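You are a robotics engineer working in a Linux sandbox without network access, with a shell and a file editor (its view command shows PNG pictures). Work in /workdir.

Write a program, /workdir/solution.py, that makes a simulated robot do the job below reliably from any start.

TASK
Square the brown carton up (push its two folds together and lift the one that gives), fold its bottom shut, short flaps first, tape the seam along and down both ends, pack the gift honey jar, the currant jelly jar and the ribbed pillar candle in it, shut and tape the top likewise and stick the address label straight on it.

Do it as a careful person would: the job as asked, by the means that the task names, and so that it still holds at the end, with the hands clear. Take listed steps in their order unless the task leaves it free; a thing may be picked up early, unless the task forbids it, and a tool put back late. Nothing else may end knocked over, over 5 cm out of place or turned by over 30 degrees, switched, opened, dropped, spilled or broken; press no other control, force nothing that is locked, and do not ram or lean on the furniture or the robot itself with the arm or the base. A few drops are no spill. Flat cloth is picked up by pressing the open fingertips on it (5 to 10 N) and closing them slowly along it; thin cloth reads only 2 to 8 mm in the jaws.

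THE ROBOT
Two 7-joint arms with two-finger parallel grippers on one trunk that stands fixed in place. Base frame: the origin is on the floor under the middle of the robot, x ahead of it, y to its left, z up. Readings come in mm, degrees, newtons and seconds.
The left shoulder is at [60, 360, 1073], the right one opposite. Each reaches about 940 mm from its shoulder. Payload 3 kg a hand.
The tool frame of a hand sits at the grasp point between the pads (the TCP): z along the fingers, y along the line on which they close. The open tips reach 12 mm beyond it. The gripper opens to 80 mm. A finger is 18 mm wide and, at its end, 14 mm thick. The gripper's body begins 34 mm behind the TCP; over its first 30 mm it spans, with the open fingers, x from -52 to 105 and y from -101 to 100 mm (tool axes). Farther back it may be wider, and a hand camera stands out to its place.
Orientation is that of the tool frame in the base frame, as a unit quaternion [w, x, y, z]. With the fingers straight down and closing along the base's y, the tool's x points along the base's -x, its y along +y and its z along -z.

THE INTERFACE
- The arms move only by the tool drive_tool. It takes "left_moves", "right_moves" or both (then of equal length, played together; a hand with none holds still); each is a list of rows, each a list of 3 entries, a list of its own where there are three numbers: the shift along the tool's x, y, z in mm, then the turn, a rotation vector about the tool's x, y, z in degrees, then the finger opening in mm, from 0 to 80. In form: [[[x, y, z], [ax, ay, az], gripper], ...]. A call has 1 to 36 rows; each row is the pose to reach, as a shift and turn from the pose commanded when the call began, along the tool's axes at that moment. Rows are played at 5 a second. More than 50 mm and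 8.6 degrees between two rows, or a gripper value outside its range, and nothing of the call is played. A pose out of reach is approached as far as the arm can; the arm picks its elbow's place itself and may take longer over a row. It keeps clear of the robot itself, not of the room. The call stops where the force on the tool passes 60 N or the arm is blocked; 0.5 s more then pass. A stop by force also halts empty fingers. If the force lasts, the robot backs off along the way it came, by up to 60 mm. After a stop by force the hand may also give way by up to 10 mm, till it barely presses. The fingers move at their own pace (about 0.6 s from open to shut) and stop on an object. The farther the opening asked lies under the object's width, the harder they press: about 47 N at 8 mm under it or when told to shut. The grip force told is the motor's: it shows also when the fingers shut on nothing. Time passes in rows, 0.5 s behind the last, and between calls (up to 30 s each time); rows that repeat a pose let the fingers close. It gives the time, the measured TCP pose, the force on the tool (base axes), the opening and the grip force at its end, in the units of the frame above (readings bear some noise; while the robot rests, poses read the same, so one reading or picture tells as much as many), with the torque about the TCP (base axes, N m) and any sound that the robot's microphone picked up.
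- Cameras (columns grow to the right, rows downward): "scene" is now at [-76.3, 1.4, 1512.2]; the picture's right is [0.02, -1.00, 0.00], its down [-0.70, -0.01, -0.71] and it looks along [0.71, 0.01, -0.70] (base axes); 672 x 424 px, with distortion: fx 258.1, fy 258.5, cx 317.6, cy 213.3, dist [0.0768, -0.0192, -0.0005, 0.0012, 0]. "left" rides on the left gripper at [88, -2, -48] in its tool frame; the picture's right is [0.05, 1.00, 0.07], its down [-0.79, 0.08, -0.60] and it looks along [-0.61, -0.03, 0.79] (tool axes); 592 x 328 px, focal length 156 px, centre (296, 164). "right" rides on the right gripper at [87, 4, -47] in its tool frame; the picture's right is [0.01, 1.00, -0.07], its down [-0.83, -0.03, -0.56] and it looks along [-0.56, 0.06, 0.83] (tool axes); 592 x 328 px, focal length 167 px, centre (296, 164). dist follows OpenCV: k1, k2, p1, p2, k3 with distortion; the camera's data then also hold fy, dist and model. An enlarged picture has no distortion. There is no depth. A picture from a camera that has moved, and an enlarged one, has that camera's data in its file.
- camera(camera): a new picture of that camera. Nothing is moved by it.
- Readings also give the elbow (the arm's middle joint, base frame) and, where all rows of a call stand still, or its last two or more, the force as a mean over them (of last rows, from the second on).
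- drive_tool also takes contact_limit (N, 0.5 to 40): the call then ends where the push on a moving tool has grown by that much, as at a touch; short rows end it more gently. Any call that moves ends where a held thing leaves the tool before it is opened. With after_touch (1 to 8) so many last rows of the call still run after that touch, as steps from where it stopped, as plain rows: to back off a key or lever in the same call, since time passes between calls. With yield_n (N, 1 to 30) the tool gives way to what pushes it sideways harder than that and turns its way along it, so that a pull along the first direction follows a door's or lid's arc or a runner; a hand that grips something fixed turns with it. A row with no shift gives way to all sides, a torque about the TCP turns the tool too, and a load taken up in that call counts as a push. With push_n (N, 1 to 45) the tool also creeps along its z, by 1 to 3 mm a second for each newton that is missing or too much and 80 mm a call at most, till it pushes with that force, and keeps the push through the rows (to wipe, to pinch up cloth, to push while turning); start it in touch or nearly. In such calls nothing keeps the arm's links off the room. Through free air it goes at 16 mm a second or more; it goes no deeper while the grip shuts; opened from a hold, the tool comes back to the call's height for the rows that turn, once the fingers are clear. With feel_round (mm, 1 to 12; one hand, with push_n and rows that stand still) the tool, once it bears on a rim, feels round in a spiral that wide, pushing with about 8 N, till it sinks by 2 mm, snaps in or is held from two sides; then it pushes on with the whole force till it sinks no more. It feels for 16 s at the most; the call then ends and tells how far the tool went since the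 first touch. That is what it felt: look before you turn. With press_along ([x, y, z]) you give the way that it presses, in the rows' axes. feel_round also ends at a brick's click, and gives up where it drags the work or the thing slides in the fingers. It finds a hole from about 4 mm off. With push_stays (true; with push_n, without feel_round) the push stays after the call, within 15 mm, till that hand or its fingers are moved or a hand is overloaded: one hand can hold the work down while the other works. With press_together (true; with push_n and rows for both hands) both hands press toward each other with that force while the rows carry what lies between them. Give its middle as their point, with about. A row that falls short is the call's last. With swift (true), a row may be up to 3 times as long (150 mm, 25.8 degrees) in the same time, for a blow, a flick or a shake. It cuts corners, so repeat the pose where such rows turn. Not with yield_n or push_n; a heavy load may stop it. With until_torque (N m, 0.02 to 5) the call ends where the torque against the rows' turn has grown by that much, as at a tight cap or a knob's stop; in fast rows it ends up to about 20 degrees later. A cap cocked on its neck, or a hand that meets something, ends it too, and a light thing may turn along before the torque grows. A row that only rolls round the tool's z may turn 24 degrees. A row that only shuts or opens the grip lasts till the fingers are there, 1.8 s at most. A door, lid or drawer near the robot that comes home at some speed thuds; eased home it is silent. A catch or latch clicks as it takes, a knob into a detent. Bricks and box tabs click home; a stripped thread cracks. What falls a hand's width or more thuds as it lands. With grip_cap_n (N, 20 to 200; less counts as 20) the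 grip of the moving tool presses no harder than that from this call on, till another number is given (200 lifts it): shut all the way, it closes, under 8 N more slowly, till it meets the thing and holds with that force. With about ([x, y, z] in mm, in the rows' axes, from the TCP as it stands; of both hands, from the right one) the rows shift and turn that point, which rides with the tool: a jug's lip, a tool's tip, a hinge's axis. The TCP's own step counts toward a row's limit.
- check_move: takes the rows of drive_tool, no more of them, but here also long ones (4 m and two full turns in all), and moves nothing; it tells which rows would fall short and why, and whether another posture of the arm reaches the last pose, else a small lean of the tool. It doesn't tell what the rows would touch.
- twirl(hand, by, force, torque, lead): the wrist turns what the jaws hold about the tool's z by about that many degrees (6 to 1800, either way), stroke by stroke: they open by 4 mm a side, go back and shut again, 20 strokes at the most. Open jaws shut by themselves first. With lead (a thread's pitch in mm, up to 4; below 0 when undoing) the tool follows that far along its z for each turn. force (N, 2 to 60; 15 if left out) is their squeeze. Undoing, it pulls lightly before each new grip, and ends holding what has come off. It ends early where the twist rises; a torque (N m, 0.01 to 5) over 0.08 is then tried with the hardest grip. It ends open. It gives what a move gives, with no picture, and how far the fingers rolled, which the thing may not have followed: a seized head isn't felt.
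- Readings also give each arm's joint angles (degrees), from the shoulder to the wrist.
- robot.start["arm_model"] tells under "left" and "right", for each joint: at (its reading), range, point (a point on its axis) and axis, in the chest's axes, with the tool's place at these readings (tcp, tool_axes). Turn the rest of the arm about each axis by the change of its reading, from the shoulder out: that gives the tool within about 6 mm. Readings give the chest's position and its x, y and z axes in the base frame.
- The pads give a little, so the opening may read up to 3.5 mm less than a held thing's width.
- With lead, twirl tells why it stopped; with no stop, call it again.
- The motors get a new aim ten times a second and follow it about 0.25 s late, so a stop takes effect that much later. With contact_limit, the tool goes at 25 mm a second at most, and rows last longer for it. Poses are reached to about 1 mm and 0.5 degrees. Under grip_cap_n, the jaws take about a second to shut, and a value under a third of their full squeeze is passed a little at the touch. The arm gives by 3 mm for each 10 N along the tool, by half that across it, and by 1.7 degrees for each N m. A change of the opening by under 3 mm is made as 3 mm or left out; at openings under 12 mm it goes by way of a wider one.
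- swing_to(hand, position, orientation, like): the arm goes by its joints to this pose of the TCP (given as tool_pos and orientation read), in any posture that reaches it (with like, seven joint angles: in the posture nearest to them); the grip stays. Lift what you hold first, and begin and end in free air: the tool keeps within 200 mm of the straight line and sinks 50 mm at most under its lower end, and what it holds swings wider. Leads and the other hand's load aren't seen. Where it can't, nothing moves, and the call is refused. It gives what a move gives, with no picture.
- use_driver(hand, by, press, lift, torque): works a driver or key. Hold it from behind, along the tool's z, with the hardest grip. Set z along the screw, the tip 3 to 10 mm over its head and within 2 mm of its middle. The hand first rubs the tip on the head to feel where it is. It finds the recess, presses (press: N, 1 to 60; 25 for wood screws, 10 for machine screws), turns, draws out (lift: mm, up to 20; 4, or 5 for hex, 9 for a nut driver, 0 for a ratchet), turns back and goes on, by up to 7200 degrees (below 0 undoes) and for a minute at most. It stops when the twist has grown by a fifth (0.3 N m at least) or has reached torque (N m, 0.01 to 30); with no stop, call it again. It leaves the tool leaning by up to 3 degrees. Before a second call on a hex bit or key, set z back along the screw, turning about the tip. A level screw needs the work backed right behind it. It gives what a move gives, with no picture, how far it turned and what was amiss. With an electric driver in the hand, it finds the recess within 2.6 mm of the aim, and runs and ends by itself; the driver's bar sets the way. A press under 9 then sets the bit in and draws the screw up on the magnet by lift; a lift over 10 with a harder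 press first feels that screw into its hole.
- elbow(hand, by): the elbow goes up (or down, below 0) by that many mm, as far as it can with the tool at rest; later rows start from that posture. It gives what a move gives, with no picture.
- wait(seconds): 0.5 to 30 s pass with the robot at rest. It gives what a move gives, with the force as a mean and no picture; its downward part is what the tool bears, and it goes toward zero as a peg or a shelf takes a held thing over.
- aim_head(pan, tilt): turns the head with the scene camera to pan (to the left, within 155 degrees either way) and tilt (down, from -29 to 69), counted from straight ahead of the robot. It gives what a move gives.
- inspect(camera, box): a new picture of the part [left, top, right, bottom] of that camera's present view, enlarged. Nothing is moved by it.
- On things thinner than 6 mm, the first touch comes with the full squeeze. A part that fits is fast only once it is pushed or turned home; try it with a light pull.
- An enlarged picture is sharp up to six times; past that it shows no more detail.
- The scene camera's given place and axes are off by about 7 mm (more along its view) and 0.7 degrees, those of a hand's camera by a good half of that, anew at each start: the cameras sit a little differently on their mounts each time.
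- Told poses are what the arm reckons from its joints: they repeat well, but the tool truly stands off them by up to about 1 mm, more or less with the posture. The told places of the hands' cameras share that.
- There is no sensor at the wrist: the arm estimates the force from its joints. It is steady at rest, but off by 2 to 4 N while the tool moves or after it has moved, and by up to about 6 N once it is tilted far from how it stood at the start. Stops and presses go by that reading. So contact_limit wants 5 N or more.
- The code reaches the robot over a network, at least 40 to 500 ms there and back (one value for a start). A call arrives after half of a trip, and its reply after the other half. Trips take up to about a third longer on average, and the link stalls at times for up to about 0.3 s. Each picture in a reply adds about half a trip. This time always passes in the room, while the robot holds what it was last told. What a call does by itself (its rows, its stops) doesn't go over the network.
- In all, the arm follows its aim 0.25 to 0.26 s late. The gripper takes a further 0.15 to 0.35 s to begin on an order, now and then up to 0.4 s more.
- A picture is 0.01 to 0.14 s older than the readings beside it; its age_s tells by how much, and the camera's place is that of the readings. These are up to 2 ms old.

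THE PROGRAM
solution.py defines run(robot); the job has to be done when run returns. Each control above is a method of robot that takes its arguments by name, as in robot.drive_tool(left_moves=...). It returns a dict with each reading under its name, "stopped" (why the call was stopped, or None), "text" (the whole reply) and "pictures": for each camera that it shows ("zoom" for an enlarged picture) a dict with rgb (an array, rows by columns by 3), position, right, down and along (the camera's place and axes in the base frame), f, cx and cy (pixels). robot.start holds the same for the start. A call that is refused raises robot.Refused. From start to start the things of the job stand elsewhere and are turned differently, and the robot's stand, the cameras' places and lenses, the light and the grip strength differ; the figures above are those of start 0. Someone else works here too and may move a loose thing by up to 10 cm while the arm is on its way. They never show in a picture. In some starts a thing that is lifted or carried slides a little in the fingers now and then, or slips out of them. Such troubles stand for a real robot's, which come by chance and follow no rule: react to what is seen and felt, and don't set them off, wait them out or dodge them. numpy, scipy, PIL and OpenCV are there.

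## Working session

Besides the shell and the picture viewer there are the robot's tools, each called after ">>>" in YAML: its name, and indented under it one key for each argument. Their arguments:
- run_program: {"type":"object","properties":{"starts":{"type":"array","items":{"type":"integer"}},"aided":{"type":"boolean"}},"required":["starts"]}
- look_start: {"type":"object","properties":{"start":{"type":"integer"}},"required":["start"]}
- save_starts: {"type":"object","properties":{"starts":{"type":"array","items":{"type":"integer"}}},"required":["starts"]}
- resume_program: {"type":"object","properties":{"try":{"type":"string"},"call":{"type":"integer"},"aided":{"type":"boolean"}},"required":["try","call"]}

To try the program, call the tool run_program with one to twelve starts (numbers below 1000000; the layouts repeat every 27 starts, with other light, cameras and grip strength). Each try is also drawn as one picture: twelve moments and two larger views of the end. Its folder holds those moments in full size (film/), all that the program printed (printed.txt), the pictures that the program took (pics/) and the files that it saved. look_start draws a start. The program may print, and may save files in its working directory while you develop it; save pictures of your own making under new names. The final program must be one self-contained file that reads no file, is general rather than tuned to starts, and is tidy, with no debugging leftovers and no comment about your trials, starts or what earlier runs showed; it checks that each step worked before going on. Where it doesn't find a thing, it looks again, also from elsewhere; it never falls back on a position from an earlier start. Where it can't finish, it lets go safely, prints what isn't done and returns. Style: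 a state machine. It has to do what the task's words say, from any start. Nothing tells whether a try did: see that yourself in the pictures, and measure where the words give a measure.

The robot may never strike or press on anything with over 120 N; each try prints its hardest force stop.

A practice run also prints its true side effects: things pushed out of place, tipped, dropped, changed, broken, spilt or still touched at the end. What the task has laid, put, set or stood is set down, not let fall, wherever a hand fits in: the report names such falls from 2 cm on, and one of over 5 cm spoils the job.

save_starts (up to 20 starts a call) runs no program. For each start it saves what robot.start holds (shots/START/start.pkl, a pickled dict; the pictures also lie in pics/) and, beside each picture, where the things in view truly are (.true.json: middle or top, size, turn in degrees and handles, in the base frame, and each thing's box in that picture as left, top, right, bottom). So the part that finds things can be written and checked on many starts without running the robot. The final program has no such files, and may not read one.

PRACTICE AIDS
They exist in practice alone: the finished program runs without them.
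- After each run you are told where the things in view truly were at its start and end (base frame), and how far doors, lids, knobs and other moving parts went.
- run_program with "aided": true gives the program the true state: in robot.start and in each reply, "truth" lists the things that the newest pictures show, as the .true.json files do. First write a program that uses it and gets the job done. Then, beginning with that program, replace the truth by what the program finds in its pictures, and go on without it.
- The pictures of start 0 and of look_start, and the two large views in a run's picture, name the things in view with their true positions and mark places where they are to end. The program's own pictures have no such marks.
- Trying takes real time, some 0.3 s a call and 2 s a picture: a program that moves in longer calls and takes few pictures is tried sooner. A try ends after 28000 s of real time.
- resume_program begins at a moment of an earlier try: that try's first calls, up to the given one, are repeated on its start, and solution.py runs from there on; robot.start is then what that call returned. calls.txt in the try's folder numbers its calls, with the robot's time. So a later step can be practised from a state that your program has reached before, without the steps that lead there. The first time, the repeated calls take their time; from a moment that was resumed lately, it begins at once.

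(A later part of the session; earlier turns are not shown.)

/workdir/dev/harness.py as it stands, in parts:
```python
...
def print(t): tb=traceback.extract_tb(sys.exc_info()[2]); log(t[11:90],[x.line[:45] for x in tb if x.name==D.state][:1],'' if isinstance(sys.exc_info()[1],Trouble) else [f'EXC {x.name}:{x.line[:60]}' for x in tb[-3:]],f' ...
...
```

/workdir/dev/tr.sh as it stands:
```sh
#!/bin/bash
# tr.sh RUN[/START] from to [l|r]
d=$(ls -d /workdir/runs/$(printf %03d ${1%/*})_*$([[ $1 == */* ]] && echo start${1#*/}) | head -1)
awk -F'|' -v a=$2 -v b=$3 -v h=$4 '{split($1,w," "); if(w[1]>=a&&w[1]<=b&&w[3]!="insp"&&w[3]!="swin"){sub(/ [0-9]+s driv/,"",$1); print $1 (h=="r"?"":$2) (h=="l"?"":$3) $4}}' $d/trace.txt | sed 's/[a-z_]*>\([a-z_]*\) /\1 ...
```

```bash
cd /workdir/dev && cat harness.py; cat aid.py
```

```text
# ================= development harness =================
import pickle, base64, traceback, sys, os
np.set_printoptions(suppress=True, precision=0, linewidth=200)
_log=open('log.txt','w'); _tr=open('trace.txt','w'); _jt=open('joints.txt','w'); import re
def log(*a):
    _log.write(' '.join(str(x) for x in a)+'\n'); _log.flush()
def print(t): tb=traceback.extract_tb(sys.exc_info()[2]); log(t[11:90],[x.line[:45] for x in tb if x.name==D.state][:1],'' if isinstance(sys.exc_info()[1],Trouble) else [f'EXC {x.name}:{x.line[:60]}' for x in tb[-3:]],f'@{D.n}')
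class D: n=0; verbose=False; truth={}; state=''
def fmt(v,k=0): return ','.join(f'{x:.{k}f}' for x in v)
_call=Bot.call
def call(s,name,**k):
    o=_call(s,name,**k); D.n+=1
    st=[x for x in traceback.extract_stack() if x.name not in('_play','move','go','both','shift','call','step','run','<module>','look','g')]
    _tr.write(f"{D.n} {o.get('clock',0):.0f}s {name[:4]} "+'>'.join(x.name for x in st if x.filename==st[-1].filename)[-32:]+' '+''.join(re.findall(r'\["([a-z ]+)"\]',' '.join(x.line or '' for x in st[-3:]))[-1:])+' |'+' |'.join(f" {h[0]}{'*' if h+'_moves' in k or k.get('hand')==h else ''} {fmt(o[h+'_tool_pos'])} F{fmt(o[h+'_force'])} T{fmt(o[h+'_torque'],1)} g{o[h+'_finger_gap']:.1f}/{o[h+'_grasp_force']:.0f}" for h in HANDS if h+'_force' in o).replace('-0,','0,').replace('-0 ','0 ').replace('-0.0','0').replace('0.0','0')+' | '+' '.join(l[:200] for l in o.get('text','').split('\n') if name=='drive_tool' and not l.startswith(('left_','right_','left j','right j','clock','chest','head p')) and 'as much' not in l)+(' TOUCH' if 'as much' in (o.get('stopped') or '') else ' STOP' if o.get('stopped') else '')+'\n'); _tr.flush()
    if name in('drive_tool','swing_to','elbow'): _jt.write(f"{D.n} {fmt(o['left_joint angles'])} | {fmt(o['right_joint angles'])} | {fmt(o['right_tool_pos'])}\n"); _jt.flush()
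    if 'truth' in o:
        t=o['truth']; t=t.get('things',t) if isinstance(t,dict) else t
        if name in('camera','inspect','aim_head'): D.truth={x['name']:x for x in t}
    extra=[l[:90] for l in o.get('text','').split('\n') if l.startswith(('heard','the ')) and (D.verbose or l!='heard: rip')]
    if o.get('stopped') and (D.verbose or 'as much as' not in o['stopped']): extra.append('TOUCH' if 'as much as' in o['stopped'] else 'STOP '+o['stopped'][10:85])
    if name=='drive_tool' and (D.verbose or extra):
        f=sys._getframe(1)
        if not extra and 'bear' in [x.name for x in traceback.extract_stack(limit=8)]: return o
        while f.f_code.co_name in('_play','move','go','both','shift','jaws','touch','call'): f=f.f_back
        if extra or f.f_code.co_name not in('swing','park'): log(f' [{D.n}] {f.f_code.co_name}:{f.f_lineno-getattr(f.f_code,"co_firstlineno")}',*[f"{h[0]} {fmt(o[h+'_tool_pos'])} F{fmt(o[h+'_force'])} g{o[h+'_finger_gap']:.0f}" for h in HANDS if h+'_moves' in k or D.verbose==2],*extra)
    elif extra: log(f' [{D.n}]',name,*extra)
    return o
Bot.call=call
_plan=Bot.plan
def plan(s,*a,**k):
    p=_plan(s,*a,**k)
    if (-1e9<p.margin<4 and D.state!='draw_good') or D.verbose: log(f'   plan {p.choice}/{len(a[0])} margin {p.margin:.0f}')
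    return p
Bot.plan=plan
def carton(tag=''):
    T=D.truth; out=[]
    for k,t in T.items():
        if 'now' in t and (abs(t['now'])>1.5 and 'back wall' not in k and 'right wall' not in k): out.append(k[13:].replace(' bottom flap','B').replace(' top flap','T').replace(' wall','W')+f"={t['now']:.0f}")
    c=T.get('brown carton'); i=T.get('brown carton inside')
    log('   ',tag,' '.join(sorted(out)),(fmt(c['centre']),c['yaw'],c['tilt']) if c else '', (fmt(i['top']),i['yaw']) if i else '')
def peek(bot,pt=None,half=250,cam='scene'):
    o=bot.call('camera',camera=cam)
    if pt is not None:
        P=o['pictures'][cam]; q=np.array([P['right'],P['down'],P['along']])@(pt-P['position']); H,W=P['rgb'].shape[:2]
        u=P['cx']+P['f']*q[0]/q[2]; v=P['cy']+P['f']*q[1]/q[2]; w=P['f']*half/q[2]; h=w*H/W; T=D.truth
        bot.call('inspect',camera=cam,box=[int(x) for x in(max(0,u-w),max(0,v-h),min(W,u+w),min(H,v+h))]); D.truth={**D.truth,**T}
def corner_truth():
    T=D.truth; return T['brown carton left wall']['now'] if 'brown carton left wall' in T else T['brown carton right wall']['now'] if 'brown carton right wall' in T else 88
def run(robot):
    if SAVED:
        job,D.n,state=load(robot); state=START or state
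    else: job=Job(robot); state='prepare'
    try:
        while state not in('end',STOP_AT):
            save(job,state); D.verbose=VERBOSE.get(state,0); D.state=state
            log(f'={state}@{D.n}')
            state=job.step(state) if hasattr(job,'step') else getattr(job,state)()
        save(job,state); log(f'== {state} @{D.n} t={job.bot.now["clock"]:.0f}')
    except Exception:
        e=sys.exc_info(); log('EXC',repr(e[1]),[f'{x.name}:{x.lineno}' for x in traceback.extract_tb(e[2])][1:],[l for l in job.bot.now.get('text','').split('\n') if not l.startswith(('left_','right_','clock','chest','head'))]); log(job.bot.joints('left'),job.bot.joints('right'))
    peek(job.bot,getattr(job,'box',Box(vec(670,-170,850),0)).c,330); carton('end')
import io
class Pk(pickle.Pickler):
    def persistent_id(s,o):
        if o is s.robot: return 'robot'
        if isinstance(o,np.ndarray) and o.dtype==np.uint8 and o.ndim==3: return o.shape
        if isinstance(o,Good): return {CANDLE:'CANDLE',HONEY:'HONEY',JELLY:'JELLY'}[o]
        if isinstance(o,type) and globals().get(o.__name__) is o and o.__module__==Job.__module__: return o.__name__
class Up(pickle.Unpickler):
    def persistent_load(s,k): return s.robot if k=='robot' else np.zeros(k,np.uint8) if isinstance(k,tuple) else globals()[k]
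def save(job,state):
    now=job.bot.now; job.bot.now={k:v for k,v in now.items() if k not in('pictures','truth','text')}
    with open(f'st_{D.n:04d}_{state}.pkl','wb') as f:
        p=Pk(f); p.robot=job.bot.robot; p.dump((job,D.n,state))
    job.bot.now=now
def load(robot):
    all=[]
    for b in SAVED:
        u=Up(io.BytesIO(base64.b64decode(b))); u.robot=robot; all.append(u.load())
    return min(all,key=lambda j:abs(j[0].bot.now['clock']-robot.start['clock'])+sum(norm(vec(*j[0].bot.now[k])-robot.start[k]) for k in('left_tool_pos','right_tool_pos','chest position')))
def true_upright(guess,flaps,bottom):
    T=D.truth; th=corner_truth()
    if 'brown carton inside' in T: c=T['brown carton inside']; p=vec(*c['top'])
    else: c=T['brown carton']; p=min((vec(*c['centre'])+k*81.5*heading(c['yaw']+90) for k in(1,-1)),key=lambda q:norm(q-guess.c))
    p=p+heading(c['yaw'])*163*cos(th)/2; p[2]=guess.c[2]
    names=[f'brown carton {w} {"bottom" if bottom else "top"} flap' for w in(('left','right','back','front') if bottom else('left','right','front','back'))]
    return Box(p,guess.yaw+wrap(c['yaw']-guess.yaw,180),th if bottom else 180-th),vec(*[T[n]['now'] if n in T else np.nan for n in names]),T['brown carton']['tilt']
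def cmp(name,s,a,r):
    T=D.truth
    if name=='lying_carton':
        c=T['brown carton inside']; t=Box(Box(vec(*c['top']),c['yaw']).at(0,42,-83),c['yaw'],corner_truth())
        return f'{fmt(t.c[:2])},{t.yaw:.0f},{t.corner:.0f}'+(f' e {fmt(r.c-t.c)},{r.yaw-t.yaw:.0f},{r.corner-t.corner:.0f}' if r else ''),None
    if name=='upright_carton':
        a=(a[0],a[1][0]); t,f,tilt=true_upright(a[0],a[1],a[0].c[2]>s.table+100); bad=not r or norm(r[0].c-t.c)>7 or abs(r[0].yaw-t.yaw)>3 or np.nanmax(np.r_[0,abs(r[1]-f)])>12
        return f'{fmt(t.c[:2])},{t.yaw:.0f},{t.corner:.0f} [{fmt(f)}]'+(f' tilt {tilt}' if 3<abs(tilt)<177 else '')+(f' e {fmt((r[0].c-t.c)[:2])},{r[0].yaw-t.yaw:.0f},{r[0].corner-t.corner:.0f} [{fmt(np.where(np.isnan(f),r[1],r[1]-f))}]' if r else ''),bad and not 10<abs(tilt)<170 and (t,np.where(np.isnan(f),a[1],f))
    if name[:4]=='good':
        a=(0,*a)
        t=next(t for k,t in T.items() if a[1].name in k); p=vec(*t['centre'][:2],a[2][2])
        return f'{a[1].name[:3]} '+(f'e {fmt((r-p)[:2])}' if r is not None else str(t['centre'])+str(t['tilt'])),None
    t=T['address label' if name=='label' else 'red tape gun']
    return f'e {fmt((r.c-t["centre"])[:2])},{wrap(r.yaw-t["yaw"],90):.0f}',None
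_fit=fit_slabs
def fit_slabs(*a):
    r=_fit(*a); D.fit=r[1]; return r
_look=Eyes.look
def look(s,*a,**k):
    v=_look(s,*a,**k); D.views.append(v); return v
Eyes.look=look; D.views=[]; D.fit=0
def packv(v): return dict(v.picture,rgb=cv2.imencode('.png',v.picture['rgb'])[1],axes=v.axes,eye=v.eye)
def plain(x): return ('V',packv(x)) if isinstance(x,View) else ('B',x.c,x.yaw,x.corner) if isinstance(x,Box) else ('G',x.name) if isinstance(x,Good) else x
def watch(name):
    f=getattr(Eyes,name)
    def g(s,*a,**k):
        D.views=[]; r=err=sub=None; D.fit=0
        try: r=f(s,*a,**k)
        except Trouble as e: err=e
        try: txt,sub=cmp(name,s,a,r)
        except Exception as e: b=r[0] if isinstance(r,tuple) else r; txt=f'? {fmt(b.c[:2])},{b.yaw:.0f},{b.corner:.0f}' if isinstance(b,Box) else '?'; txt+=f' [{fmt(r[1])}]' if isinstance(r,tuple) else ''
        small=' e ' in ' '+txt and name!='upright_carton' and max(abs(float(x)) for x in txt.split('e ')[-1].split(',')[:4])<(9 if name=='good_near' else 5) and not (name[0:2]=='ly' and r.corner>9)
        if not small and not (name=='gun' and r): log(f'   {name[:4]} {txt}'+(f' fit {D.fit:.2f}' if D.fit else '')+(' FAIL' if err else '')+(f' BAD@{D.n}' if sub else ''))
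        pickle.dump(dict(name=name,args=[plain(x) for x in a],views=[packv(v) for v in D.views],table=s.table,balls=s.arm_balls(),truth=D.truth),open(f'see_{D.n:04d}_{name}_{a[0].name[:3] if name[:4]=="good" else ""}.pkl','wb'))
        if err: raise err
        return r
    setattr(Eyes,name,g)
for _n in('lying_carton','upright_carton','label','gun','good','good_near'): watch(_n)
_cal=Eyes.calibrate
def calibrate(s,cam,si):
    r=_cal(s,cam,si); log('   cal',cam,r,len(si),fmt(s.mounts[cam],1)); return r
Eyes.calibrate=calibrate
def watch2(name):
    f=getattr(Eyes,name)
    def g(s,*a,**k):
        D.views=[]; r=f(s,*a,**k)
        if D.state=='check_label' and r: log(f'   label on lid {fmt(turn(Z,-a[0].yaw)@(r.c-a[0].c))} turn {wrap(r.yaw-a[0].yaw,180):.1f}')
        if name!='label_near' or D.state[-5:]=='label': pickle.dump(dict(name=name,args=[plain(x) for x in a],views=[packv(v) for v in D.views],table=s.table,balls=s.arm_balls(),truth=D.truth),open(f'see_{D.n:04d}_{name}_.pkl','wb'))
        return r
    setattr(Eyes,name,g)
for _n in('is_shut','seam_is_taped','end_is_taped','label_near'): watch2(_n)
_fg=Eyes.dropped_good
def dropped_good(s,good,*a):
    r=None
    try: r=_fg(s,good,*a); return r
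    finally: log('   dropped',r and (fmt(r[0]),'up' if r[1][2] else round(azimuth(r[1]))),[(fmt(x['centre']),x['tilt']) for k,x in D.truth.items() if good.name in k])
Eyes.dropped_good=dropped_good
```

```bash
cd /workdir/dev && python - <<'EOF'
from PIL import Image
r='../runs/108_start137/'
a=Image.open(r+'film/10_1138s.png'); print(a.size)
EOF
python mont.py -c 2 -w 700 ../runs/108_start137/film/10_1138s.png ../runs/108_start137/pics/630_zoom.png; for s in 170 171 172 176 177 173 126; do echo $s; ./tr.sh 108/$s 440 700 r | grep roll_to | tail -7 | cut -c1-90; done
```

```text
(640, 400)
/workdir/runs/108_start178 (1400, 439) ['10_1138s.png', '630_zoom.png']
170
578 roll_to r* 753,-194,1048 F2,1,4 T0.6,0.2,0 g22.1/37 
579 roll_to r* 753,-194,1048 F2,1,4 T0.6,0.2,0 g22.1/37 
580 roll_to r* 724,-178,1048 F2,1,6 T0.3,0.2,0 g22.1/37 heard: rip
581 roll_to r* 696,-161,1048 F1,1,4 T0.6,0.1,-0.1 g22.1/37 heard: rip
582 roll_to r* 668,-145,1048 F0,-1,8 T0.2,0.1,-0.1 g22.1/37 heard: rip
583 roll_to r* 639,-129,1048 F4,2,7 T0.3,0.3,0.1 g22.1/38 heard: rip
584 roll_to r* 610,-112,1048 F0,2,7 T0.3,0.2,-0.3 g22.1/37 heard: rip
171
506 roll_to r* 768,-189,1028 F2,-4,4 T0.1,0.2,0.4 g22.1/31 
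507 roll_to r* 768,-189,1028 F2,-4,4 T0.1,0.2,0.4 g22.1/31 
508 roll_to r* 739,-175,1028 F1,-5,4 T0.1,0,0.3 g22.1/31 heard: rip
509 roll_to r* 709,-160,1028 F2,-6,7 T-0.1,-0.1,0.5 g22.1/30 heard: rip
510 roll_to r* 680,-145,1028 F0,-6,6 T0,0,0 g22.1/31 heard: rip
511 roll_to r* 650,-130,1028 F1,-6,6 T0.2,-0.1,0.4 g22.1/31 heard: rip
512 roll_to r* 621,-116,1028 F2,-2,7 T0.2,-0.2,0.2 g22.1/31 heard: rip
172
491 roll_to r* 760,-191,1037 F-2,1,3 T0.1,0,-0.2 g22.1/49 
492 roll_to r* 760,-191,1037 F-2,1,3 T0.1,0,-0.2 g22.1/49 
493 roll_to r* 732,-176,1037 F-1,-1,6 T0,0.1,-0.1 g22.1/49 heard: rip
494 roll_to r* 703,-160,1036 F-3,0,7 T0.1,0,-0.4 g22.1/48 heard: rip
495 roll_to r* 674,-144,1037 F-3,0,5 T0,-0.2,-0.4 g22.1/49 heard: rip
496 roll_to r* 645,-129,1037 F-3,-1,6 T0,-0.1,-0.3 g22.1/49 heard: rip
497 roll_to r* 617,-113,1037 F-4,-1,6 T0,0,-0.2 g22.1/49 heard: rip
176
527 roll_to r* 749,-230,1029 F1,-3,7 T0,0.3,0.4 g22.1/61 
528 roll_to r* 749,-230,1029 F1,-3,8 T0,0.3,0.4 g22.1/61 
529 roll_to r* 719,-216,1029 F3,-1,11 T0,0.1,0.4 g22.1/61 heard: rip
530 roll_to r* 690,-201,1029 F2,-2,10 T0.2,0.2,0.5 g22.1/61 heard: rip
531 roll_to r* 661,-187,1029 F0,-2,11 T0,0.3,0.2 g22.1/61 heard: rip
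532 roll_to r* 630,-172,1029 F3,-2,11 T0.1,0.2,0.4 g22.1/61 heard: rip
533 roll_to r* 601,-157,1029 F3,-3,10 T0,0.2,0.5 g22.1/61 heard: rip
177
484 roll_to r* 734,-197,1035 F4,-2,7 T-0.1,0.1,0.5 g22.0/60 
485 roll_to r* 734,-197,1035 F4,-2,7 T-0.1,0.1,0.5 g22.0/59 
486 roll_to r* 706,-180,1036 F3,-2,9 T0,0,0.4 g22.0/59 heard: rip
487 roll_to r* 677,-164,1035 F3,-2,6 T0.1,0,0.4 g22.0/59 heard: rip
488 roll_to r* 648,-148,1036 F2,-4,10 T0.1,0.1,0.3 g22.0/59 heard: rip
489 roll_to r* 620,-131,1035 F3,-2,7 T0.2,0.1,0.4 g22.0/59 heard: rip
490 roll_to r* 591,-115,1036 F2,-3,9 T0.1,0,0.4 g22.0/59 heard: rip
173
533 roll_to r* 748,-197,1027 F4,-1,4 T0.1,-0.2,0.5 g22.0/50 stops so far: 1, the hardest a
534 roll_to r* 748,-197,1027 F4,-1,4 T0.1,-0.3,0.5 g22.0/50 stops so far: 1, the hardest a
535 roll_to r* 720,-181,1027 F1,-1,3 T0.2,-0.4,0.3 g22.0/50 heard: rip stops so far: 1, th
536 roll_to r* 691,-164,1027 F2,1,6 T-0.1,-0.4,0.2 g22.0/50 heard: rip stops so far: 1, th
537 roll_to r* 662,-148,1027 F1,-1,5 T0,-0.4,0.4 g22.0/49 heard: rip stops so far: 1, the 
538 roll_to r* 633,-131,1027 F3,-1,6 T0.1,-0.3,0.4 g22.0/50 heard: rip stops so far: 1, th
539 roll_to r* 606,-115,1027 F3,0,6 T0,-0.4,0.5 g22.0/50 heard: rip stops so far: 1, the h
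126
575 roll_to r* 746,-196,1036 F1,3,6 T0.1,0.3,0 g21.8/56 
576 roll_to r* 746,-196,1036 F1,3,6 T0.1,0.3,0 g21.8/56 
577 roll_to r* 717,-180,1036 F3,1,4 T0.5,-0.1,0.1 g21.8/56 heard: rip
578 roll_to r* 689,-164,1036 F3,0,9 T0.2,0.2,0 g21.8/56 heard: rip
579 roll_to r* 660,-148,1036 F3,0,6 T0.3,0,0.3 g21.8/56 heard: rip
580 roll_to r* 631,-132,1036 F5,1,6 T0.1,0.1,0.3 g21.8/56 heard: rip
581 roll_to r* 602,-116,1036 F4,-1,6 T0.4,-0.1,0.3 g21.8/56 heard: rip
```

View /tmp/m.png

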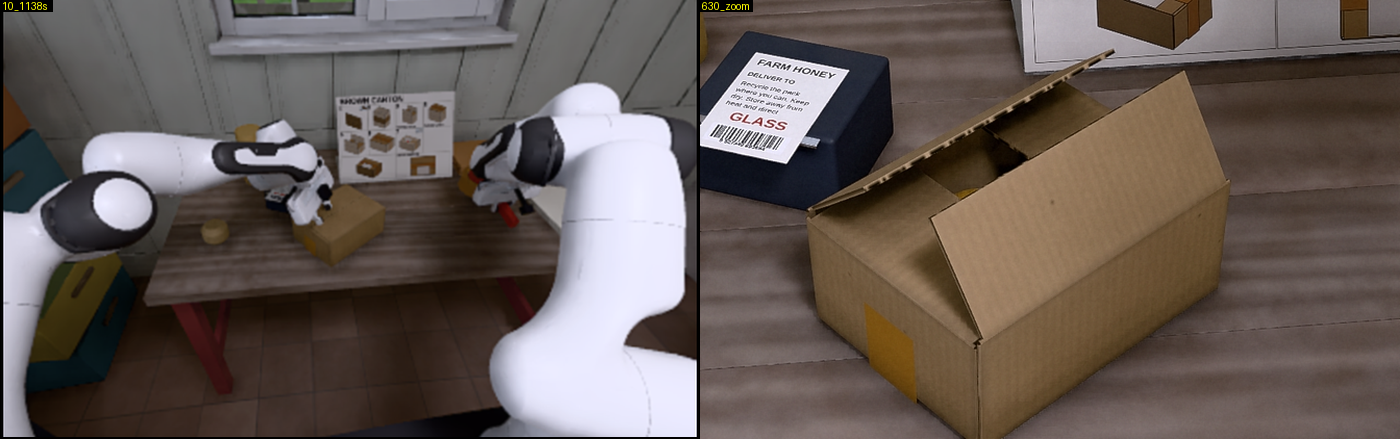

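```bash
cd /workdir/dev && ./tr.sh 108/137 503 541 r | cut -c1-120; echo; ./tr.sh 108/137 258 296 r | cut -c1-120 | grep -v "bear\|feel"
```

```text
503 tape true up r* 664,-276,979 F2,-4,3 T0.3,0.3,0.4 g22.1/41 
504 tape rise r* 667,-292,1075 F2,-3,-6 T0.6,0,0.4 g22.1/42 
505 land r* 696,-238,1077 F1,-4,1 T0.1,0.4,0.3 g22.1/42 
506 tape>land>touch r* 696,-239,1072 F1,-3,0 T0.3,0.5,0.2 g22.1/42 TOUCH
507 tape>feel r 696,-239,1072 F3,-3,-3 T0.4,0.2,0.3 g22.1/42 
508 tape>land>touch r* 696,-239,1072 F2,-2,-1 T0.2,0.2,0.3 g22.1/42 TOUCH
509 tape>feel r 696,-239,1072 F2,-2,-3 T0.2,0.1,0.3 g22.1/42 
510 climb r* 692,-237,1098 F2,-3,-7 T0.6,0,0.3 g22.1/42 
511 climb r* 819,-237,1013 F1,-3,-6 T0.6,0,0.3 g22.1/42 
512 climb r* 813,-235,1013 F3,-3,-4 T0.5,0.2,0.4 g22.1/42 
513 climb r* 807,-232,1014 F9,-5,-6 T-0.1,-0.9,0.8 g22.1/42 
514 climb r* 807,-232,1028 F7,-6,-6 T0.1,-0.9,0.7 g22.4/42 
515 climb r* 807,-233,1042 F7,-5,-5 T0,-0.9,0.6 g22.4/42 
516 climb r* 808,-232,1056 F9,-4,-6 T0.1,-0.8,0.7 g22.4/43 
517 climb r* 810,-234,1086 F3,-2,-4 T0.5,0.1,0.4 g22.1/42 
518 land r* 762,-206,1099 F3,-2,-4 T0.4,0.1,0.3 g22.1/42 
519 tape>land>touch r* 763,-206,1078 F2,-1,0 T0.4,0.3,0.2 g22.1/42 TOUCH
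520 tape>feel r 761,-206,1078 F3,-1,-3 T0.5,0.2,0.3 g22.1/42 
521 tape>land>touch r* 762,-206,1078 F5,-1,-2 T0.6,0.1,0.5 g22.1/42 TOUCH
522 tape>feel r 762,-206,1078 F4,-1,-4 T0.5,0.1,0.4 g22.1/42 
523 roll_to r* 760,-206,1078 F4,-1,3 T0.5,0.2,0.4 g22.1/42 
524 roll_to r* 760,-206,1078 F5,-1,5 T0.6,0.1,0.4 g22.1/42 
525 roll_to r* 738,-194,1078 F6,-3,6 T0.3,-0.1,0.5 g22.1/42 
526 tape change r 738,-194,1076 F2,-4,2 T0.1,0.6,0.2 g21.8/42 
527 tape change r 738,-193,1077 F2,-1,3 T0.6,0.3,0.2 g21.8/42 
528 bear r 738,-193,1077 F2,-1,2 T0.6,0.3,0.3 g21.8/42 
529 bear r 737,-193,1077 F2,-1,2 T0.6,0.2,0.2 g21.8/42 
530 bear r 737,-193,1077 F3,-1,2 T0.6,0.2,0.2 g21.8/42 
531 roll_to r* 737,-193,1077 F3,-1,2 T0.6,0.2,0.3 g21.8/42 
532 roll_to r* 738,-193,1077 F3,-1,4 T0.5,0.3,0.3 g21.8/42 
533 roll_to r* 709,-178,1077 F4,-3,6 T0.2,0,0.5 g21.8/42 
534 roll_to r* 680,-162,1077 F5,-2,8 T0.1,0,0.5 g21.8/42 
535 roll_to r* 651,-146,1077 F4,-4,7 T0.2,0.1,0.5 g21.8/42 
536 roll_to r* 621,-131,1072 F1,-3,-1 T0.1,0.4,0.3 g21.8/42 
537 roll_to r* 593,-114,1070 F4,-2,-6 T0.6,0.1,0.5 g22.1/42 
538 descend r* 563,-97,1082 F4,0,-4 T0.5,0.2,0.4 g22.1/42 
539 descend r* 362,14,908 F1,-2,-4 T0.7,0.4,0.2 g22.1/42 
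540 descend r* 362,14,878 F3,-2,-6 T0.8,0.3,0.3 g22.1/41 
541 tape>descend>touch r* 388,0,878 F4,-3,-5 T0.8,0.3,0.4 g22.1/42 

259 tape true up r* 674,-274,1054 F3,-6,-4 T0.4,0.4,0.5 g22.1/42 
260 tape rise r* 678,-288,1153 F3,-3,-5 T0.5,0.3,0.3 g22.1/42 
261 land r* 706,-234,1152 F3,-4,-5 T0.6,0.2,0.4 g22.1/42 
262 tape>land>touch r* 707,-235,1130 F4,-2,0 T0.5,0.2,0.5 g22.1/42 TOUCH
264 climb r* 705,-234,1158 F3,-3,-4 T0.4,0.2,0.3 g22.1/42 
265 climb r* 831,-233,1072 F3,-3,-4 T0.4,0.2,0.5 g22.1/42 
266 climb r* 825,-230,1072 F2,-3,-3 T0.2,0.3,0.3 g22.1/42 
267 climb r* 819,-227,1073 F7,-5,-4 T0.1,-0.6,0.3 g22.1/42 heard: rip
268 climb r* 820,-228,1073 F7,-6,-4 T0,-0.8,0.2 g22.1/42 
269 climb r* 820,-228,1087 F7,-6,-3 T-0.3,-0.6,0.4 g22.1/42 heard: rip
270 climb r* 819,-227,1101 F8,-6,-6 T0.1,-0.7,0.5 g22.1/42 heard: rip
271 climb r* 819,-228,1102 F7,-5,-6 T-0.1,-0.8,0.2 g22.1/42 
272 climb r* 819,-228,1118 F7,-4,-1 T0.1,-0.6,0.2 g22.1/42 heard: rip
273 climb r* 822,-228,1145 F4,-3,-4 T0.5,0.3,0.5 g22.1/42 
274 land r* 774,-202,1158 F5,-2,-6 T0.6,0.1,0.5 g22.1/42 
275 tape>land>touch r* 775,-202,1130 F3,-2,-2 T0.5,0.2,0.4 g22.1/42 TOUCH
277 roll_to r* 774,-204,1130 F4,-2,1 T0.5,0.1,0.4 g22.1/42 
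278 roll_to r* 774,-204,1130 F4,-2,2 T0.5,0.1,0.5 g22.1/42 
279 roll_to r* 751,-192,1130 F3,-4,5 T0.4,0.2,0.3 g22.1/42 heard: rip
280 tape change r 751,-191,1129 F1,-3,5 T0.6,0.4,0.3 g22.1/42 heard: rip
281 tape change r 751,-191,1129 F1,-3,5 T0.6,0.4,0.3 g22.1/42 
285 roll_to r* 751,-191,1129 F2,-3,4 T0.5,0.3,0.3 g22.1/42 
286 roll_to r* 751,-191,1129 F2,-3,4 T0.5,0.3,0.3 g22.1/42 
287 roll_to r* 722,-176,1130 F4,-3,5 T0.6,0,0.4 g22.1/42 heard: rip
288 roll_to r* 693,-161,1129 F5,-3,5 T0.5,0.1,0.5 g22.1/42 heard: rip
289 roll_to r* 664,-146,1130 F3,-4,6 T0.6,0.1,0.3 g22.1/42 heard: rip
290 roll_to r* 635,-130,1129 F4,-4,7 T0.5,0.1,0.5 g22.1/42 heard: rip
291 roll_to r* 605,-114,1130 F4,-4,6 T0.4,0.1,0.4 g22.1/42 heard: rip
292 descend r* 574,-98,1136 F2,-1,-4 T0.6,0.2,0.1 g22.1/42 heard: rip
293 descend r* 391,-1,954 F2,-1,-6 T0.5,0.4,0.3 g22.1/42 
294 descend r* 391,-1,954 F2,-1,-5 T0.5,0.4,0.3 g22.1/42 
295 tape>descend>touch r* 403,-7,954 F3,-2,-3 T0.3,0.4,0.4 g22.1/42 heard: rip TOUCH
```

```bash
cd /workdir/dev && grep -n "def drag_script" -B8 -A16 src/50_scripts.py; grep -n "def long_flaps_script" -A42 src/50_scripts.py; for f in ../runs/{090,094,104,108}_start*/trace.txt; do awk -v f=$(basename $(dirname $f)) '/climb/{c=1; if(/rip/)n++} /land/{if(c){printf "%s:%d ", substr(f,10), n; c=0;n=0}}' $f; done
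```

```text
88-    back, down = -grasp.R[:, 2], replace(raised(1), p=end)
89-    return {"approach": rights([grasp.by(back * 70 + Z * 60).jaws(44), grasp.by(back * 45).jaws(44)]),
90-            "reach": rights([grasp.jaws(44)]),
91-            "raise": rights([raised(share) for share in np.linspace(0, 1, 13)[1:]]),
92-            "set down": rights([down]),
93-            "leave": rights([down.up(60).jaws(30)])}
94-
95-
96:def drag_script(hand, found, goal, wall, side):
97-    """A hand pinches an upright flap, and draws the carton from where it is found to its goal."""
98-    def pinch(box):
99-        return Pose(box.on_flap(wall, 0, 70, CARD / 2), axes(-Z, y=side * box.out(wall)), 0)
100-
101-    return {"approach": only(hand, [pinch(found).up(55).jaws(56)]),
102-            "straddle": only(hand, [pinch(found).jaws(56)]),
103-            "draw": only(hand, [pinch(found).up(4), pinch(goal).up(4), pinch(goal)]),
104-            "leave": only(hand, [pinch(goal).up(70).jaws(44)])}
105-
106-
107-def spread_script(found, box, for_packing):
108-    """Bends the right long flap out, so that a hand fits in; for packing also the left and the near one.
109-
110-    The left hand pinches its flap, draws the carton from where it is found to box, and holds it for the right hand.
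111-    Then the right hand holds it for the left.
112-    """
198:def long_flaps_script(box, flaps, sides, pitch):
199-    """Folds the long flaps over the short ones, which the right hand keeps down, since creases spring back.
200-
201-    One hand or the other holds the carton all the time; the left ends holding both long flaps.
202-    """
203-    def scooping(wall, side, aside, pitch, spread):
204-        """The flap lies between the jaws of a leaning hand, whose outer finger lifts it and folds it over."""
205-        out = box.out(wall)
206-        R = turn(out, pitch) @ axes(leaning(out, 33), y=out * side)
207-
208-        def pose(angle, reach, gap, corner=0.0):
209-            spot = (-FINGER_HALF_WIDTH * np.sign(round(R[2, 0], 3)), side * (gap / 2 + corner), FINGER_END)
210-            return Pose.touching(box.on_flap(wall, angle, reach, aside=aside), R, spot, gap)
211-
212-        lifting = [pose(angle, FLAP, 80).by(R[:, 2] * 28) for angle in np.linspace(spread - 5, -33, 4) if spread < -28]
213-        poses = lifting + [pose(-15, 56, 70), pose(0, 58, 60), pose(20, 58, 44), pose(40, 55, 40), pose(57, 54, 40),
214-                           pose(72, 40, 30, FINGER_THICKNESS), pose(90, 40, 0, FINGER_THICKNESS)]
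215-        first = poses[0].by(out * (32 if lifting else 6))
216-        return [first.up(70), first], poses + [poses[-1].up(-5)]
217-
218-    fork = partial(fork_pose, box)
219-    behind_left, left = scooping(LEFT, sides[0], -55, -pitch, flaps[2])
220-    behind_right, right = scooping(RIGHT, sides[1], 60, 0, flaps[3])
221-    keeper = Pose(box.at(0, -77.5, LONG_HINGE[1] + FINGER_END), axes(-Z, x=-box.v), 80)
222-    return {
223-        "approach": [(behind_left[0], keeper.up(110)), (behind_left[1], keeper.up(60))],
224-        "keep": rights([keeper.up(-2)]),
225-        "fold left": lefts(left),
226-        "behind right": rights([keeper.by(Z * 45 - box.v * 45)] + behind_right),
227-        "fold right": rights(right),
228-        "release": lefts([left[-1].by(Z * 70 + box.v * 40), fork(12, 60, 50)]),
229-        "fork": lefts([fork(12, 60), fork(30, 60), fork(45, 50), fork(60, 36), fork(75, 36), fork(90, 36),
230-                       fork(90, 36, -6)]),
231-        "leave": rights([right[-1].by(Z * 80 - box.v * 40), right[-1].by(Z * 150 - box.v * 130)])}
232-
233-
234-def flip_script(box, goal, dips, kind):
235-    """The right hand pinches the near end of a long flap that the carton stands on, and rolls the carton over.
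236-
237-    Its inner finger has to push the short flap beside it inward, so the left hand holds the carton down.
238-    """
239-    def facing(share):
240-        u, dip = heading(box.yaw + (goal.yaw - box.yaw) * share), np.interp(share, [0, 1], dips)
54:4 54:4 55:4 55:4 56:4 56:3 59:4 59:4 60:4 60:3 61:4 61:4 63:4 63:5 66:4 66:4 67:4 67:3 71:4 73:4 73:4 83:4 83:3 85:4 85:4 89:4 89:4 91:4 91:4 92:3 92:4 93:4 95:4 95:3 96:4 96:4 97:4 97:4 98:3 98:3 99:4 99:4 108:4 108:4 109:3 109:3 113:4 113:3 114:4 114:4 115:3 115:3 117:4 117:4 121:4 121:4 125:4 125:3 126:4 127:4 127:4 139:4 139:4 126:4 126:4 137:4 137:0 165:4 170:4 170:4 171:4 171:5 172:4 172:4 173:4 173:4 176:4 176:4 177:4 177:4 
```

```bash
cd /workdir/dev && ./tr.sh 108/178 236 290 r | cut -c1-170; tail -22 ../runs/108_start178/log.txt | cut -c1-200; python mont.py -c 2 -w 700 ../runs/108_start178/film/11*.png $(ls ../runs/108_start178/pics/*_zoom.png | tail -3)
```

```text
236 fetch_gun approach r* 651,-685,926 F0,-2,0 T0,0,0.1 g64.2/0 
238 fetch_gun approach r* 651,-686,821 F-1,0,0 T0,-0.1,-0.1 g64.2/0 
239 reach reach r* 650,-686,776 F0,1,0 T-0.1,0,0 g64.2/0 
240 jaws r* 650,-685,776 F0,0,-1 T0.1,0.3,-0.1 g22.0/26 
241 fetch_gun lift r* 651,-685,863 F-1,0,0 T0.1,0,0 g0/21 stopped in row 5 (right hand): the held thing left the tool; the commanded pose is now the measured one STOP
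242 469s wait goes_well r 651,-685,863 F-1,0,0 T0.1,0,0 g0/21 
243 back_off>goes_well>jaws r* 651,-685,863 F-1,0,0 T0.1,0,0 g16.0/0 
244 back_off>rise r* 650,-685,993 F0,-1,0 T-0.1,-0.1,0 g16.0/0 
245 back_off>park r* 568,-639,1077 F-1,0,0 T0.1,-0.1,-0.1 g16.0/0 
249 return_gun>swing left r* 400,-450,1300 F0,-1,0 T0,0,-0.2 g65.7/0 
251 return_gun approach r* 553,-769,817 F1,1,1 T-0.2,0.1,0.1 g65.7/0 
252 reach reach r* 574,-758,779 F0,0,0 T0,0,0.1 g65.7/0 
253 jaws r* 575,-758,779 F0,1,0 T-0.2,0.2,0 g22.0/18 
254 return_gun lift r* 575,-759,1069 F0,1,-3 T-0.2,0.1,0.1 g22.0/18 
255 return_gun carry r* 720,-678,1098 F0,1,-5 T-0.2,0.2,0 g22.0/19 
256 return_gun lay r* 531,-698,897 F0,1,0 T-0.2,-0.1,-0.1 g22.0/18 
257 return_gun lay r* 545,-698,782 F-2,1,3 T-0.1,0.1,-0.1 g22.0/18 stops so far: 1, the hardest at 60 N stopped in row 15 (right hand): the force on the tool passed its l
258 515s wait goes_well r 545,-698,782 F-2,1,3 T-0.2,0.1,-0.2 g22.0/18 
259 back_off>put_back r* 546,-697,781 F-2,1,6 T-0.1,0.1,0.2 g22.0/18 stops so far: 1, the hardest at 60 N
260 518s wait back_off>put_back r 546,-696,781 F-2,2,6 T-0.2,-0.1,0.1 g22.0/19 
261 oes_well>put_back>touch r* 546,-696,781 F0,1,1 T-0.1,0.2,0.1 g22.0/18 stops so far: 1, the hardest at 60 N TOUCH
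262 goes_well>put_back>jaws r* 547,-697,781 F0,0,0 T-0.2,0.1,-0.1 g39.9/0 stops so far: 1, the hardest at 60 N
263 back_off>rise r* 546,-696,911 F0,0,0 T0,0.2,-0.1 g39.9/0 stops so far: 1, the hardest at 60 N
264 back_off>park r* 536,-690,1078 F0,0,0 T0,-0.1,-0.2 g39.9/0 stops so far: 1, the hardest at 60 N
268 fetch_gun>swing left r* 400,-450,1300 F0,0,0 T0.1,0,0 g63.8/0 stops so far: 1, the hardest at 60 N
270 fetch_gun approach r* 635,-683,926 F-1,0,-1 T0,-0.1,-0.1 g63.8/0 stops so far: 1, the hardest at 60 N
272 fetch_gun approach r* 635,-683,823 F0,1,1 T0,0.1,0.1 g63.8/0 stops so far: 1, the hardest at 60 N
273 reach reach r* 635,-683,777 F0,0,0 T-0.1,-0.1,-0.1 g63.8/0 stops so far: 1, the hardest at 60 N
274 jaws r* 636,-683,778 F-1,2,3 T0.2,0.2,0 g22.0/26 stops so far: 1, the hardest at 60 N
275 fetch_gun lift r* 634,-683,926 F-1,0,-5 T-0.1,0.1,0.1 g22.0/26 stops so far: 1, the hardest at 60 N
276 fetch_gun bring r* 640,-371,1053 F0,1,1 T-0.2,0,0 g0/20 heard: thud stops so far: 1, the hardest at 60 N stopped in row 27 (right hand): the held thing left the tool;
277 550s wait goes_well r 640,-371,1053 F0,1,1 T-0.2,0,0 g0/20 
278 back_off>goes_well>jaws r* 640,-371,1053 F0,1,1 T-0.2,0,0 g16.0/0 stops so far: 1, the hardest at 60 N
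279 back_off>rise r* 640,-371,1053 F0,1,1 T-0.2,0,0 g16.0/0 stops so far: 1, the hardest at 60 N
280 back_off>park r* 640,-371,1078 F0,2,2 T-0.1,0.1,-0.1 g16.0/0 stops so far: 1, the hardest at 60 N
283 seek r* 520,-330,1146 F-1,0,0 T0.1,0,-0.2 g80.2/0 stops so far: 1, the hardest at 60 N
286 seek r* 399,-450,1299 F-1,0,0 T0,-0.1,-0.1 g80.2/0 stops so far: 1, the hardest at 60 N
287 563s wait goes_well r 400,-450,1299 F0,1,0 T-0.1,0,0 g80.2/0 
288 back_off>rise r* 400,-450,1299 F0,1,0 T-0.1,0,0 g80.2/0 stops so far: 1, the hardest at 60 N
290 seek r* 520,-329,1148 F-1,0,0 T-0.1,-0.1,-0.1 g80.2/0 stops so far: 1, the hardest at 60 N
=find_gun@246
=return_gun@248
 [257] return_gun:18 r 545,-698,782 F-2,1,3 g22 STOP  row 15 (right hand): the force on the tool passed its limit at 60 N (the r
return_gun: stopped in row 15 (right hand): the force on the tool passed its li ['bot.both(script["lay"], step=10, hold=2)']  @257
=find_gun@265
=fetch_gun@267
 [276] fetch_gun:17 r 640,-371,1053 F0,1,1 g0 heard: thud STOP  row 27 (right hand): the held thing left the tool; the commanded pose is n
fetch_gun: stopped in row 27 (right hand): the held thing left the tool; the co ['bot.both(script["bring"], step=30)']  @276
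=find_gun@281
   gun ? FAIL
   gun ? FAIL
find_gun: the tape gun is not to be seen ['self.gun = gun = self.eyes.seek("right", self']  @286
=find_gun@288
   gun ? FAIL
   gun ? FAIL
find_gun: the tape gun is not to be seen ['self.gun = gun = self.eyes.seek("right", self']  @293
=find_gun@295
   gun ? FAIL
   gun ? FAIL
find_gun: the tape gun is not to be seen ['self.gun = gun = self.eyes.seek("right", self']  @300
== end @305 t=584
    end  ('646,-213,877', -25.0, 90) ('680,-139,919', -25.0)
/workdir/runs/108_start178 (1400, 876) ['11_584s.png', '342_zoom.png', '343_zoom.png', '352_zoom.png']
```

View /tmp/m.png

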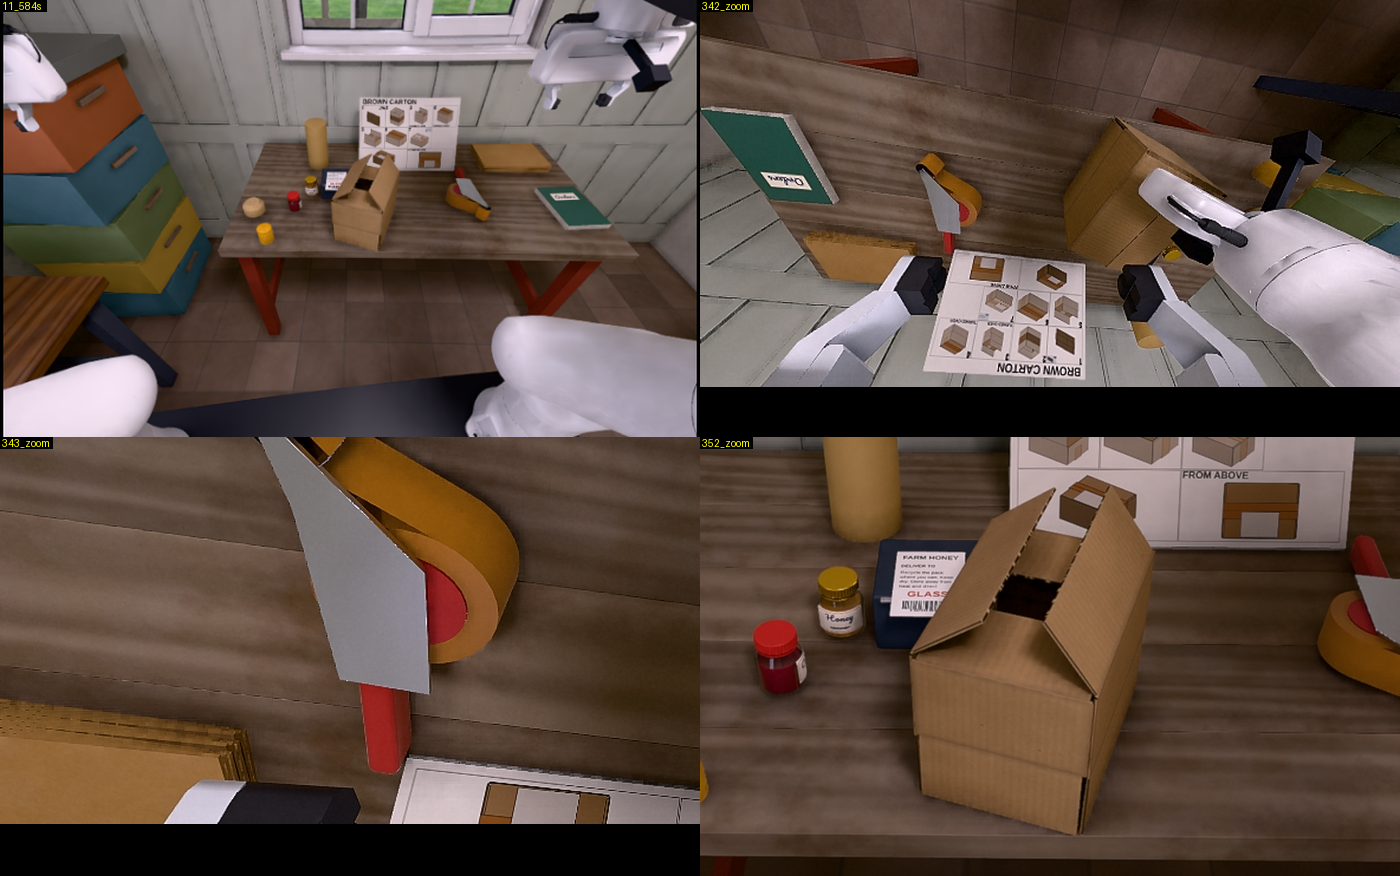

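```bash
cd /workdir/dev && grep -n "def gun" -A38 src/45_eyes.py | sed -n 1,75p; cat tgn.py; grep -n "def seek" -A24 src/45_eyes.py
```

```text
171:    def gun(self):
172-        """The tape gun; u runs from the handle to the roller. Overturned, it is mirrored: its corner is -90."""
173-        overview = self.overview()
174-        for finder in self.gun_in, self.overturned_gun_in:
175-            with suppress(Trouble):
176-                rough = finder(overview, BENCH, BENCH_HALF, 2.5)
177-                return finder(self.look(rough.at(-35, 0, 40), 140), rough.c, 200, 1)
178-        raise Trouble("the tape gun is not to be seen")
179-
180:    def gun_in(self, view, middle, half, step):
181-        """The tape gun, by its red hub and handle."""
182-        points = grid(vec(*middle[:2], self.table + GUN_HUB[2]), half, step)
183-        red = broad(is_red(view.colour(points)) & view.shows(points), 5 / step)
184-        parts = [rectangle(patch) for patch in patches(red, points, 1500 / step ** 2)]
185-        stem = np.subtract(GUN_HUB, GUN_HANDLE)
186-        for (hub, _, across, narrow), (handle, _, length, _) in permutations(parts, 2):
187-            way = hub - view.onto(handle, self.table + GUN_HANDLE[2])
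188-            if 42 < narrow <= across < 90 and 90 < length < 180 and abs(norm(way) - norm(stem)) < 30:
189-                yaw = azimuth(way) - math.degrees(math.asin(stem[1] / norm(way[:2])))
190-                return Box(hub - turn(Z, yaw) @ GUN_HUB, yaw)
191-        raise Trouble("the tape gun is not to be seen")
192-
193-    def overturned_gun_in(self, view, middle, half, step):
194-        """The tape gun with its plate up, by its red handle and the roll of tape at one end of that."""
195-        def orange(gun):
196-            roll = gun.at(*GUN_HUB[:2], 28) + ring(azimuth(view.eye - gun.c) + np.arange(-80, 81, 10)) * 50
197-            return np.percentile(view.colour(roll) @ vec(1, 0, -1), 60)
198-
199-        points = grid(vec(*middle[:2], self.table), half, step)
200-        red = is_red(view.colour(points + Z * 17)) & is_red(view.colour(points + Z * 41)) & view.shows(points)
201-        for handle, yaw, length, width in map(rectangle, patches(broad(red, 5 / step), points, 1500 / step ** 2)):
202-            ends = [Box(handle - heading(way) * length / 2, way, -90) for way in (yaw, yaw + 180)]
203-            gun = max((replace(end, c=end.at(-GUN_BUTT, -GUN_HANDLE[1])) for end in ends), key=orange)
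204-            if 65 < length < 140 and width < 40 and orange(gun) > 1.2:
205-                return gun
206-        raise Trouble("the tape gun is not to be seen")
207-
208-    def string_ball(self, middle):
209-        """The ball of string, by its round outline and pale brown colour."""
210-        view = self.look(middle + Z * 35, (230, 340), height=35)
211-        places, sight = grid(middle + Z * 30, (230, 400), 2).reshape(-1, 3), unit(middle - view.eye)
212-        rim = ring(range(0, 360, 10)) @ axes(sight, x=Z).T
213-        colour = view.colour(places[:, None] + rim[::4] * 0.7 * BALL_RADIUS)
214-        brown = (np.abs(colour @ vec(1, 0, -1) - 0.5) < 0.33) & (colour[..., 0] > np.median(colour[..., 0]))
215-        places = places[(brown.mean(1) > 0.75) & view.shows(places)]
216-        require(len(places), "the ball of string is not to be seen")
217-        score = support(view, np.stack([rim * BALL_RADIUS, np.cross(sight, rim)]), NO_SLABS, NO_BALLS, places)
218-        require(score.max() > 0.55, "the ball of string is not to be seen")
import rp,sys
from sv import *
bad=[];n=0
for r in rp.recs(sys.argv[1]+'/see_*_good_near'):
    g=r.args[0]; t=[t for k,t in r.T.items() if g.name in k]
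    if not t: continue
    p=vec(*t[0]['centre'][:2]); b=r(); n+=1
    if b is None or norm(b[:2]-p)>8: bad.append(f"{r.tag[1:11]}{g.name[:3]}{'H' if r.view.eye[2]<1300 else 'S'}:{None if b is None else int(norm(b[:2]-p))}/{norm(r.args[1][:2]-p):.0f}")
print(n,*bad)
37:    def seek(self, hand, finder, *arguments):
38-        """Runs a finder with the head camera and, where that fails, with the camera of a hand held over the table."""
39-        with suppress(Trouble):
40-            return finder(*arguments)
41-        self.bot.go(hand, replace(PARKED[hand], p=LOOKOUTS[hand] + Z * self.table), hold=2)
42-        self.camera = hand
43-        try:
44-            return finder(*arguments)
45-        finally:
46-            self.camera = "scene"
47-            self.bot.go(hand, PARKED[hand])
48-
49-    def overview(self):
50-        return self.look(BENCH + Z * self.table, BENCH_HALF)
51-
52-    def sight_fingers(self, camera, hand):
53-        pose = self.bot.pose(hand)
54-        view = self.look(pose.p, 100 if camera == "scene" else (12, 55), camera, 15)
55-        return [(view.picture, *seen) for seen in finger_pixels(view, pose, 45 if camera == "scene" else 8)]
56-
57-    def calibrate(self, camera, sightings):
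58-        """Finds how a camera truly sits, from where it saw fingers. Tells how many of the sightings agree."""
59-        def misses(mount):
60-            views = [View(picture, mount) for picture, _, _ in sightings]
61-            return np.reshape([(view.pixel(point) - pixel) * norm(point - view.eye) / view.focal
```

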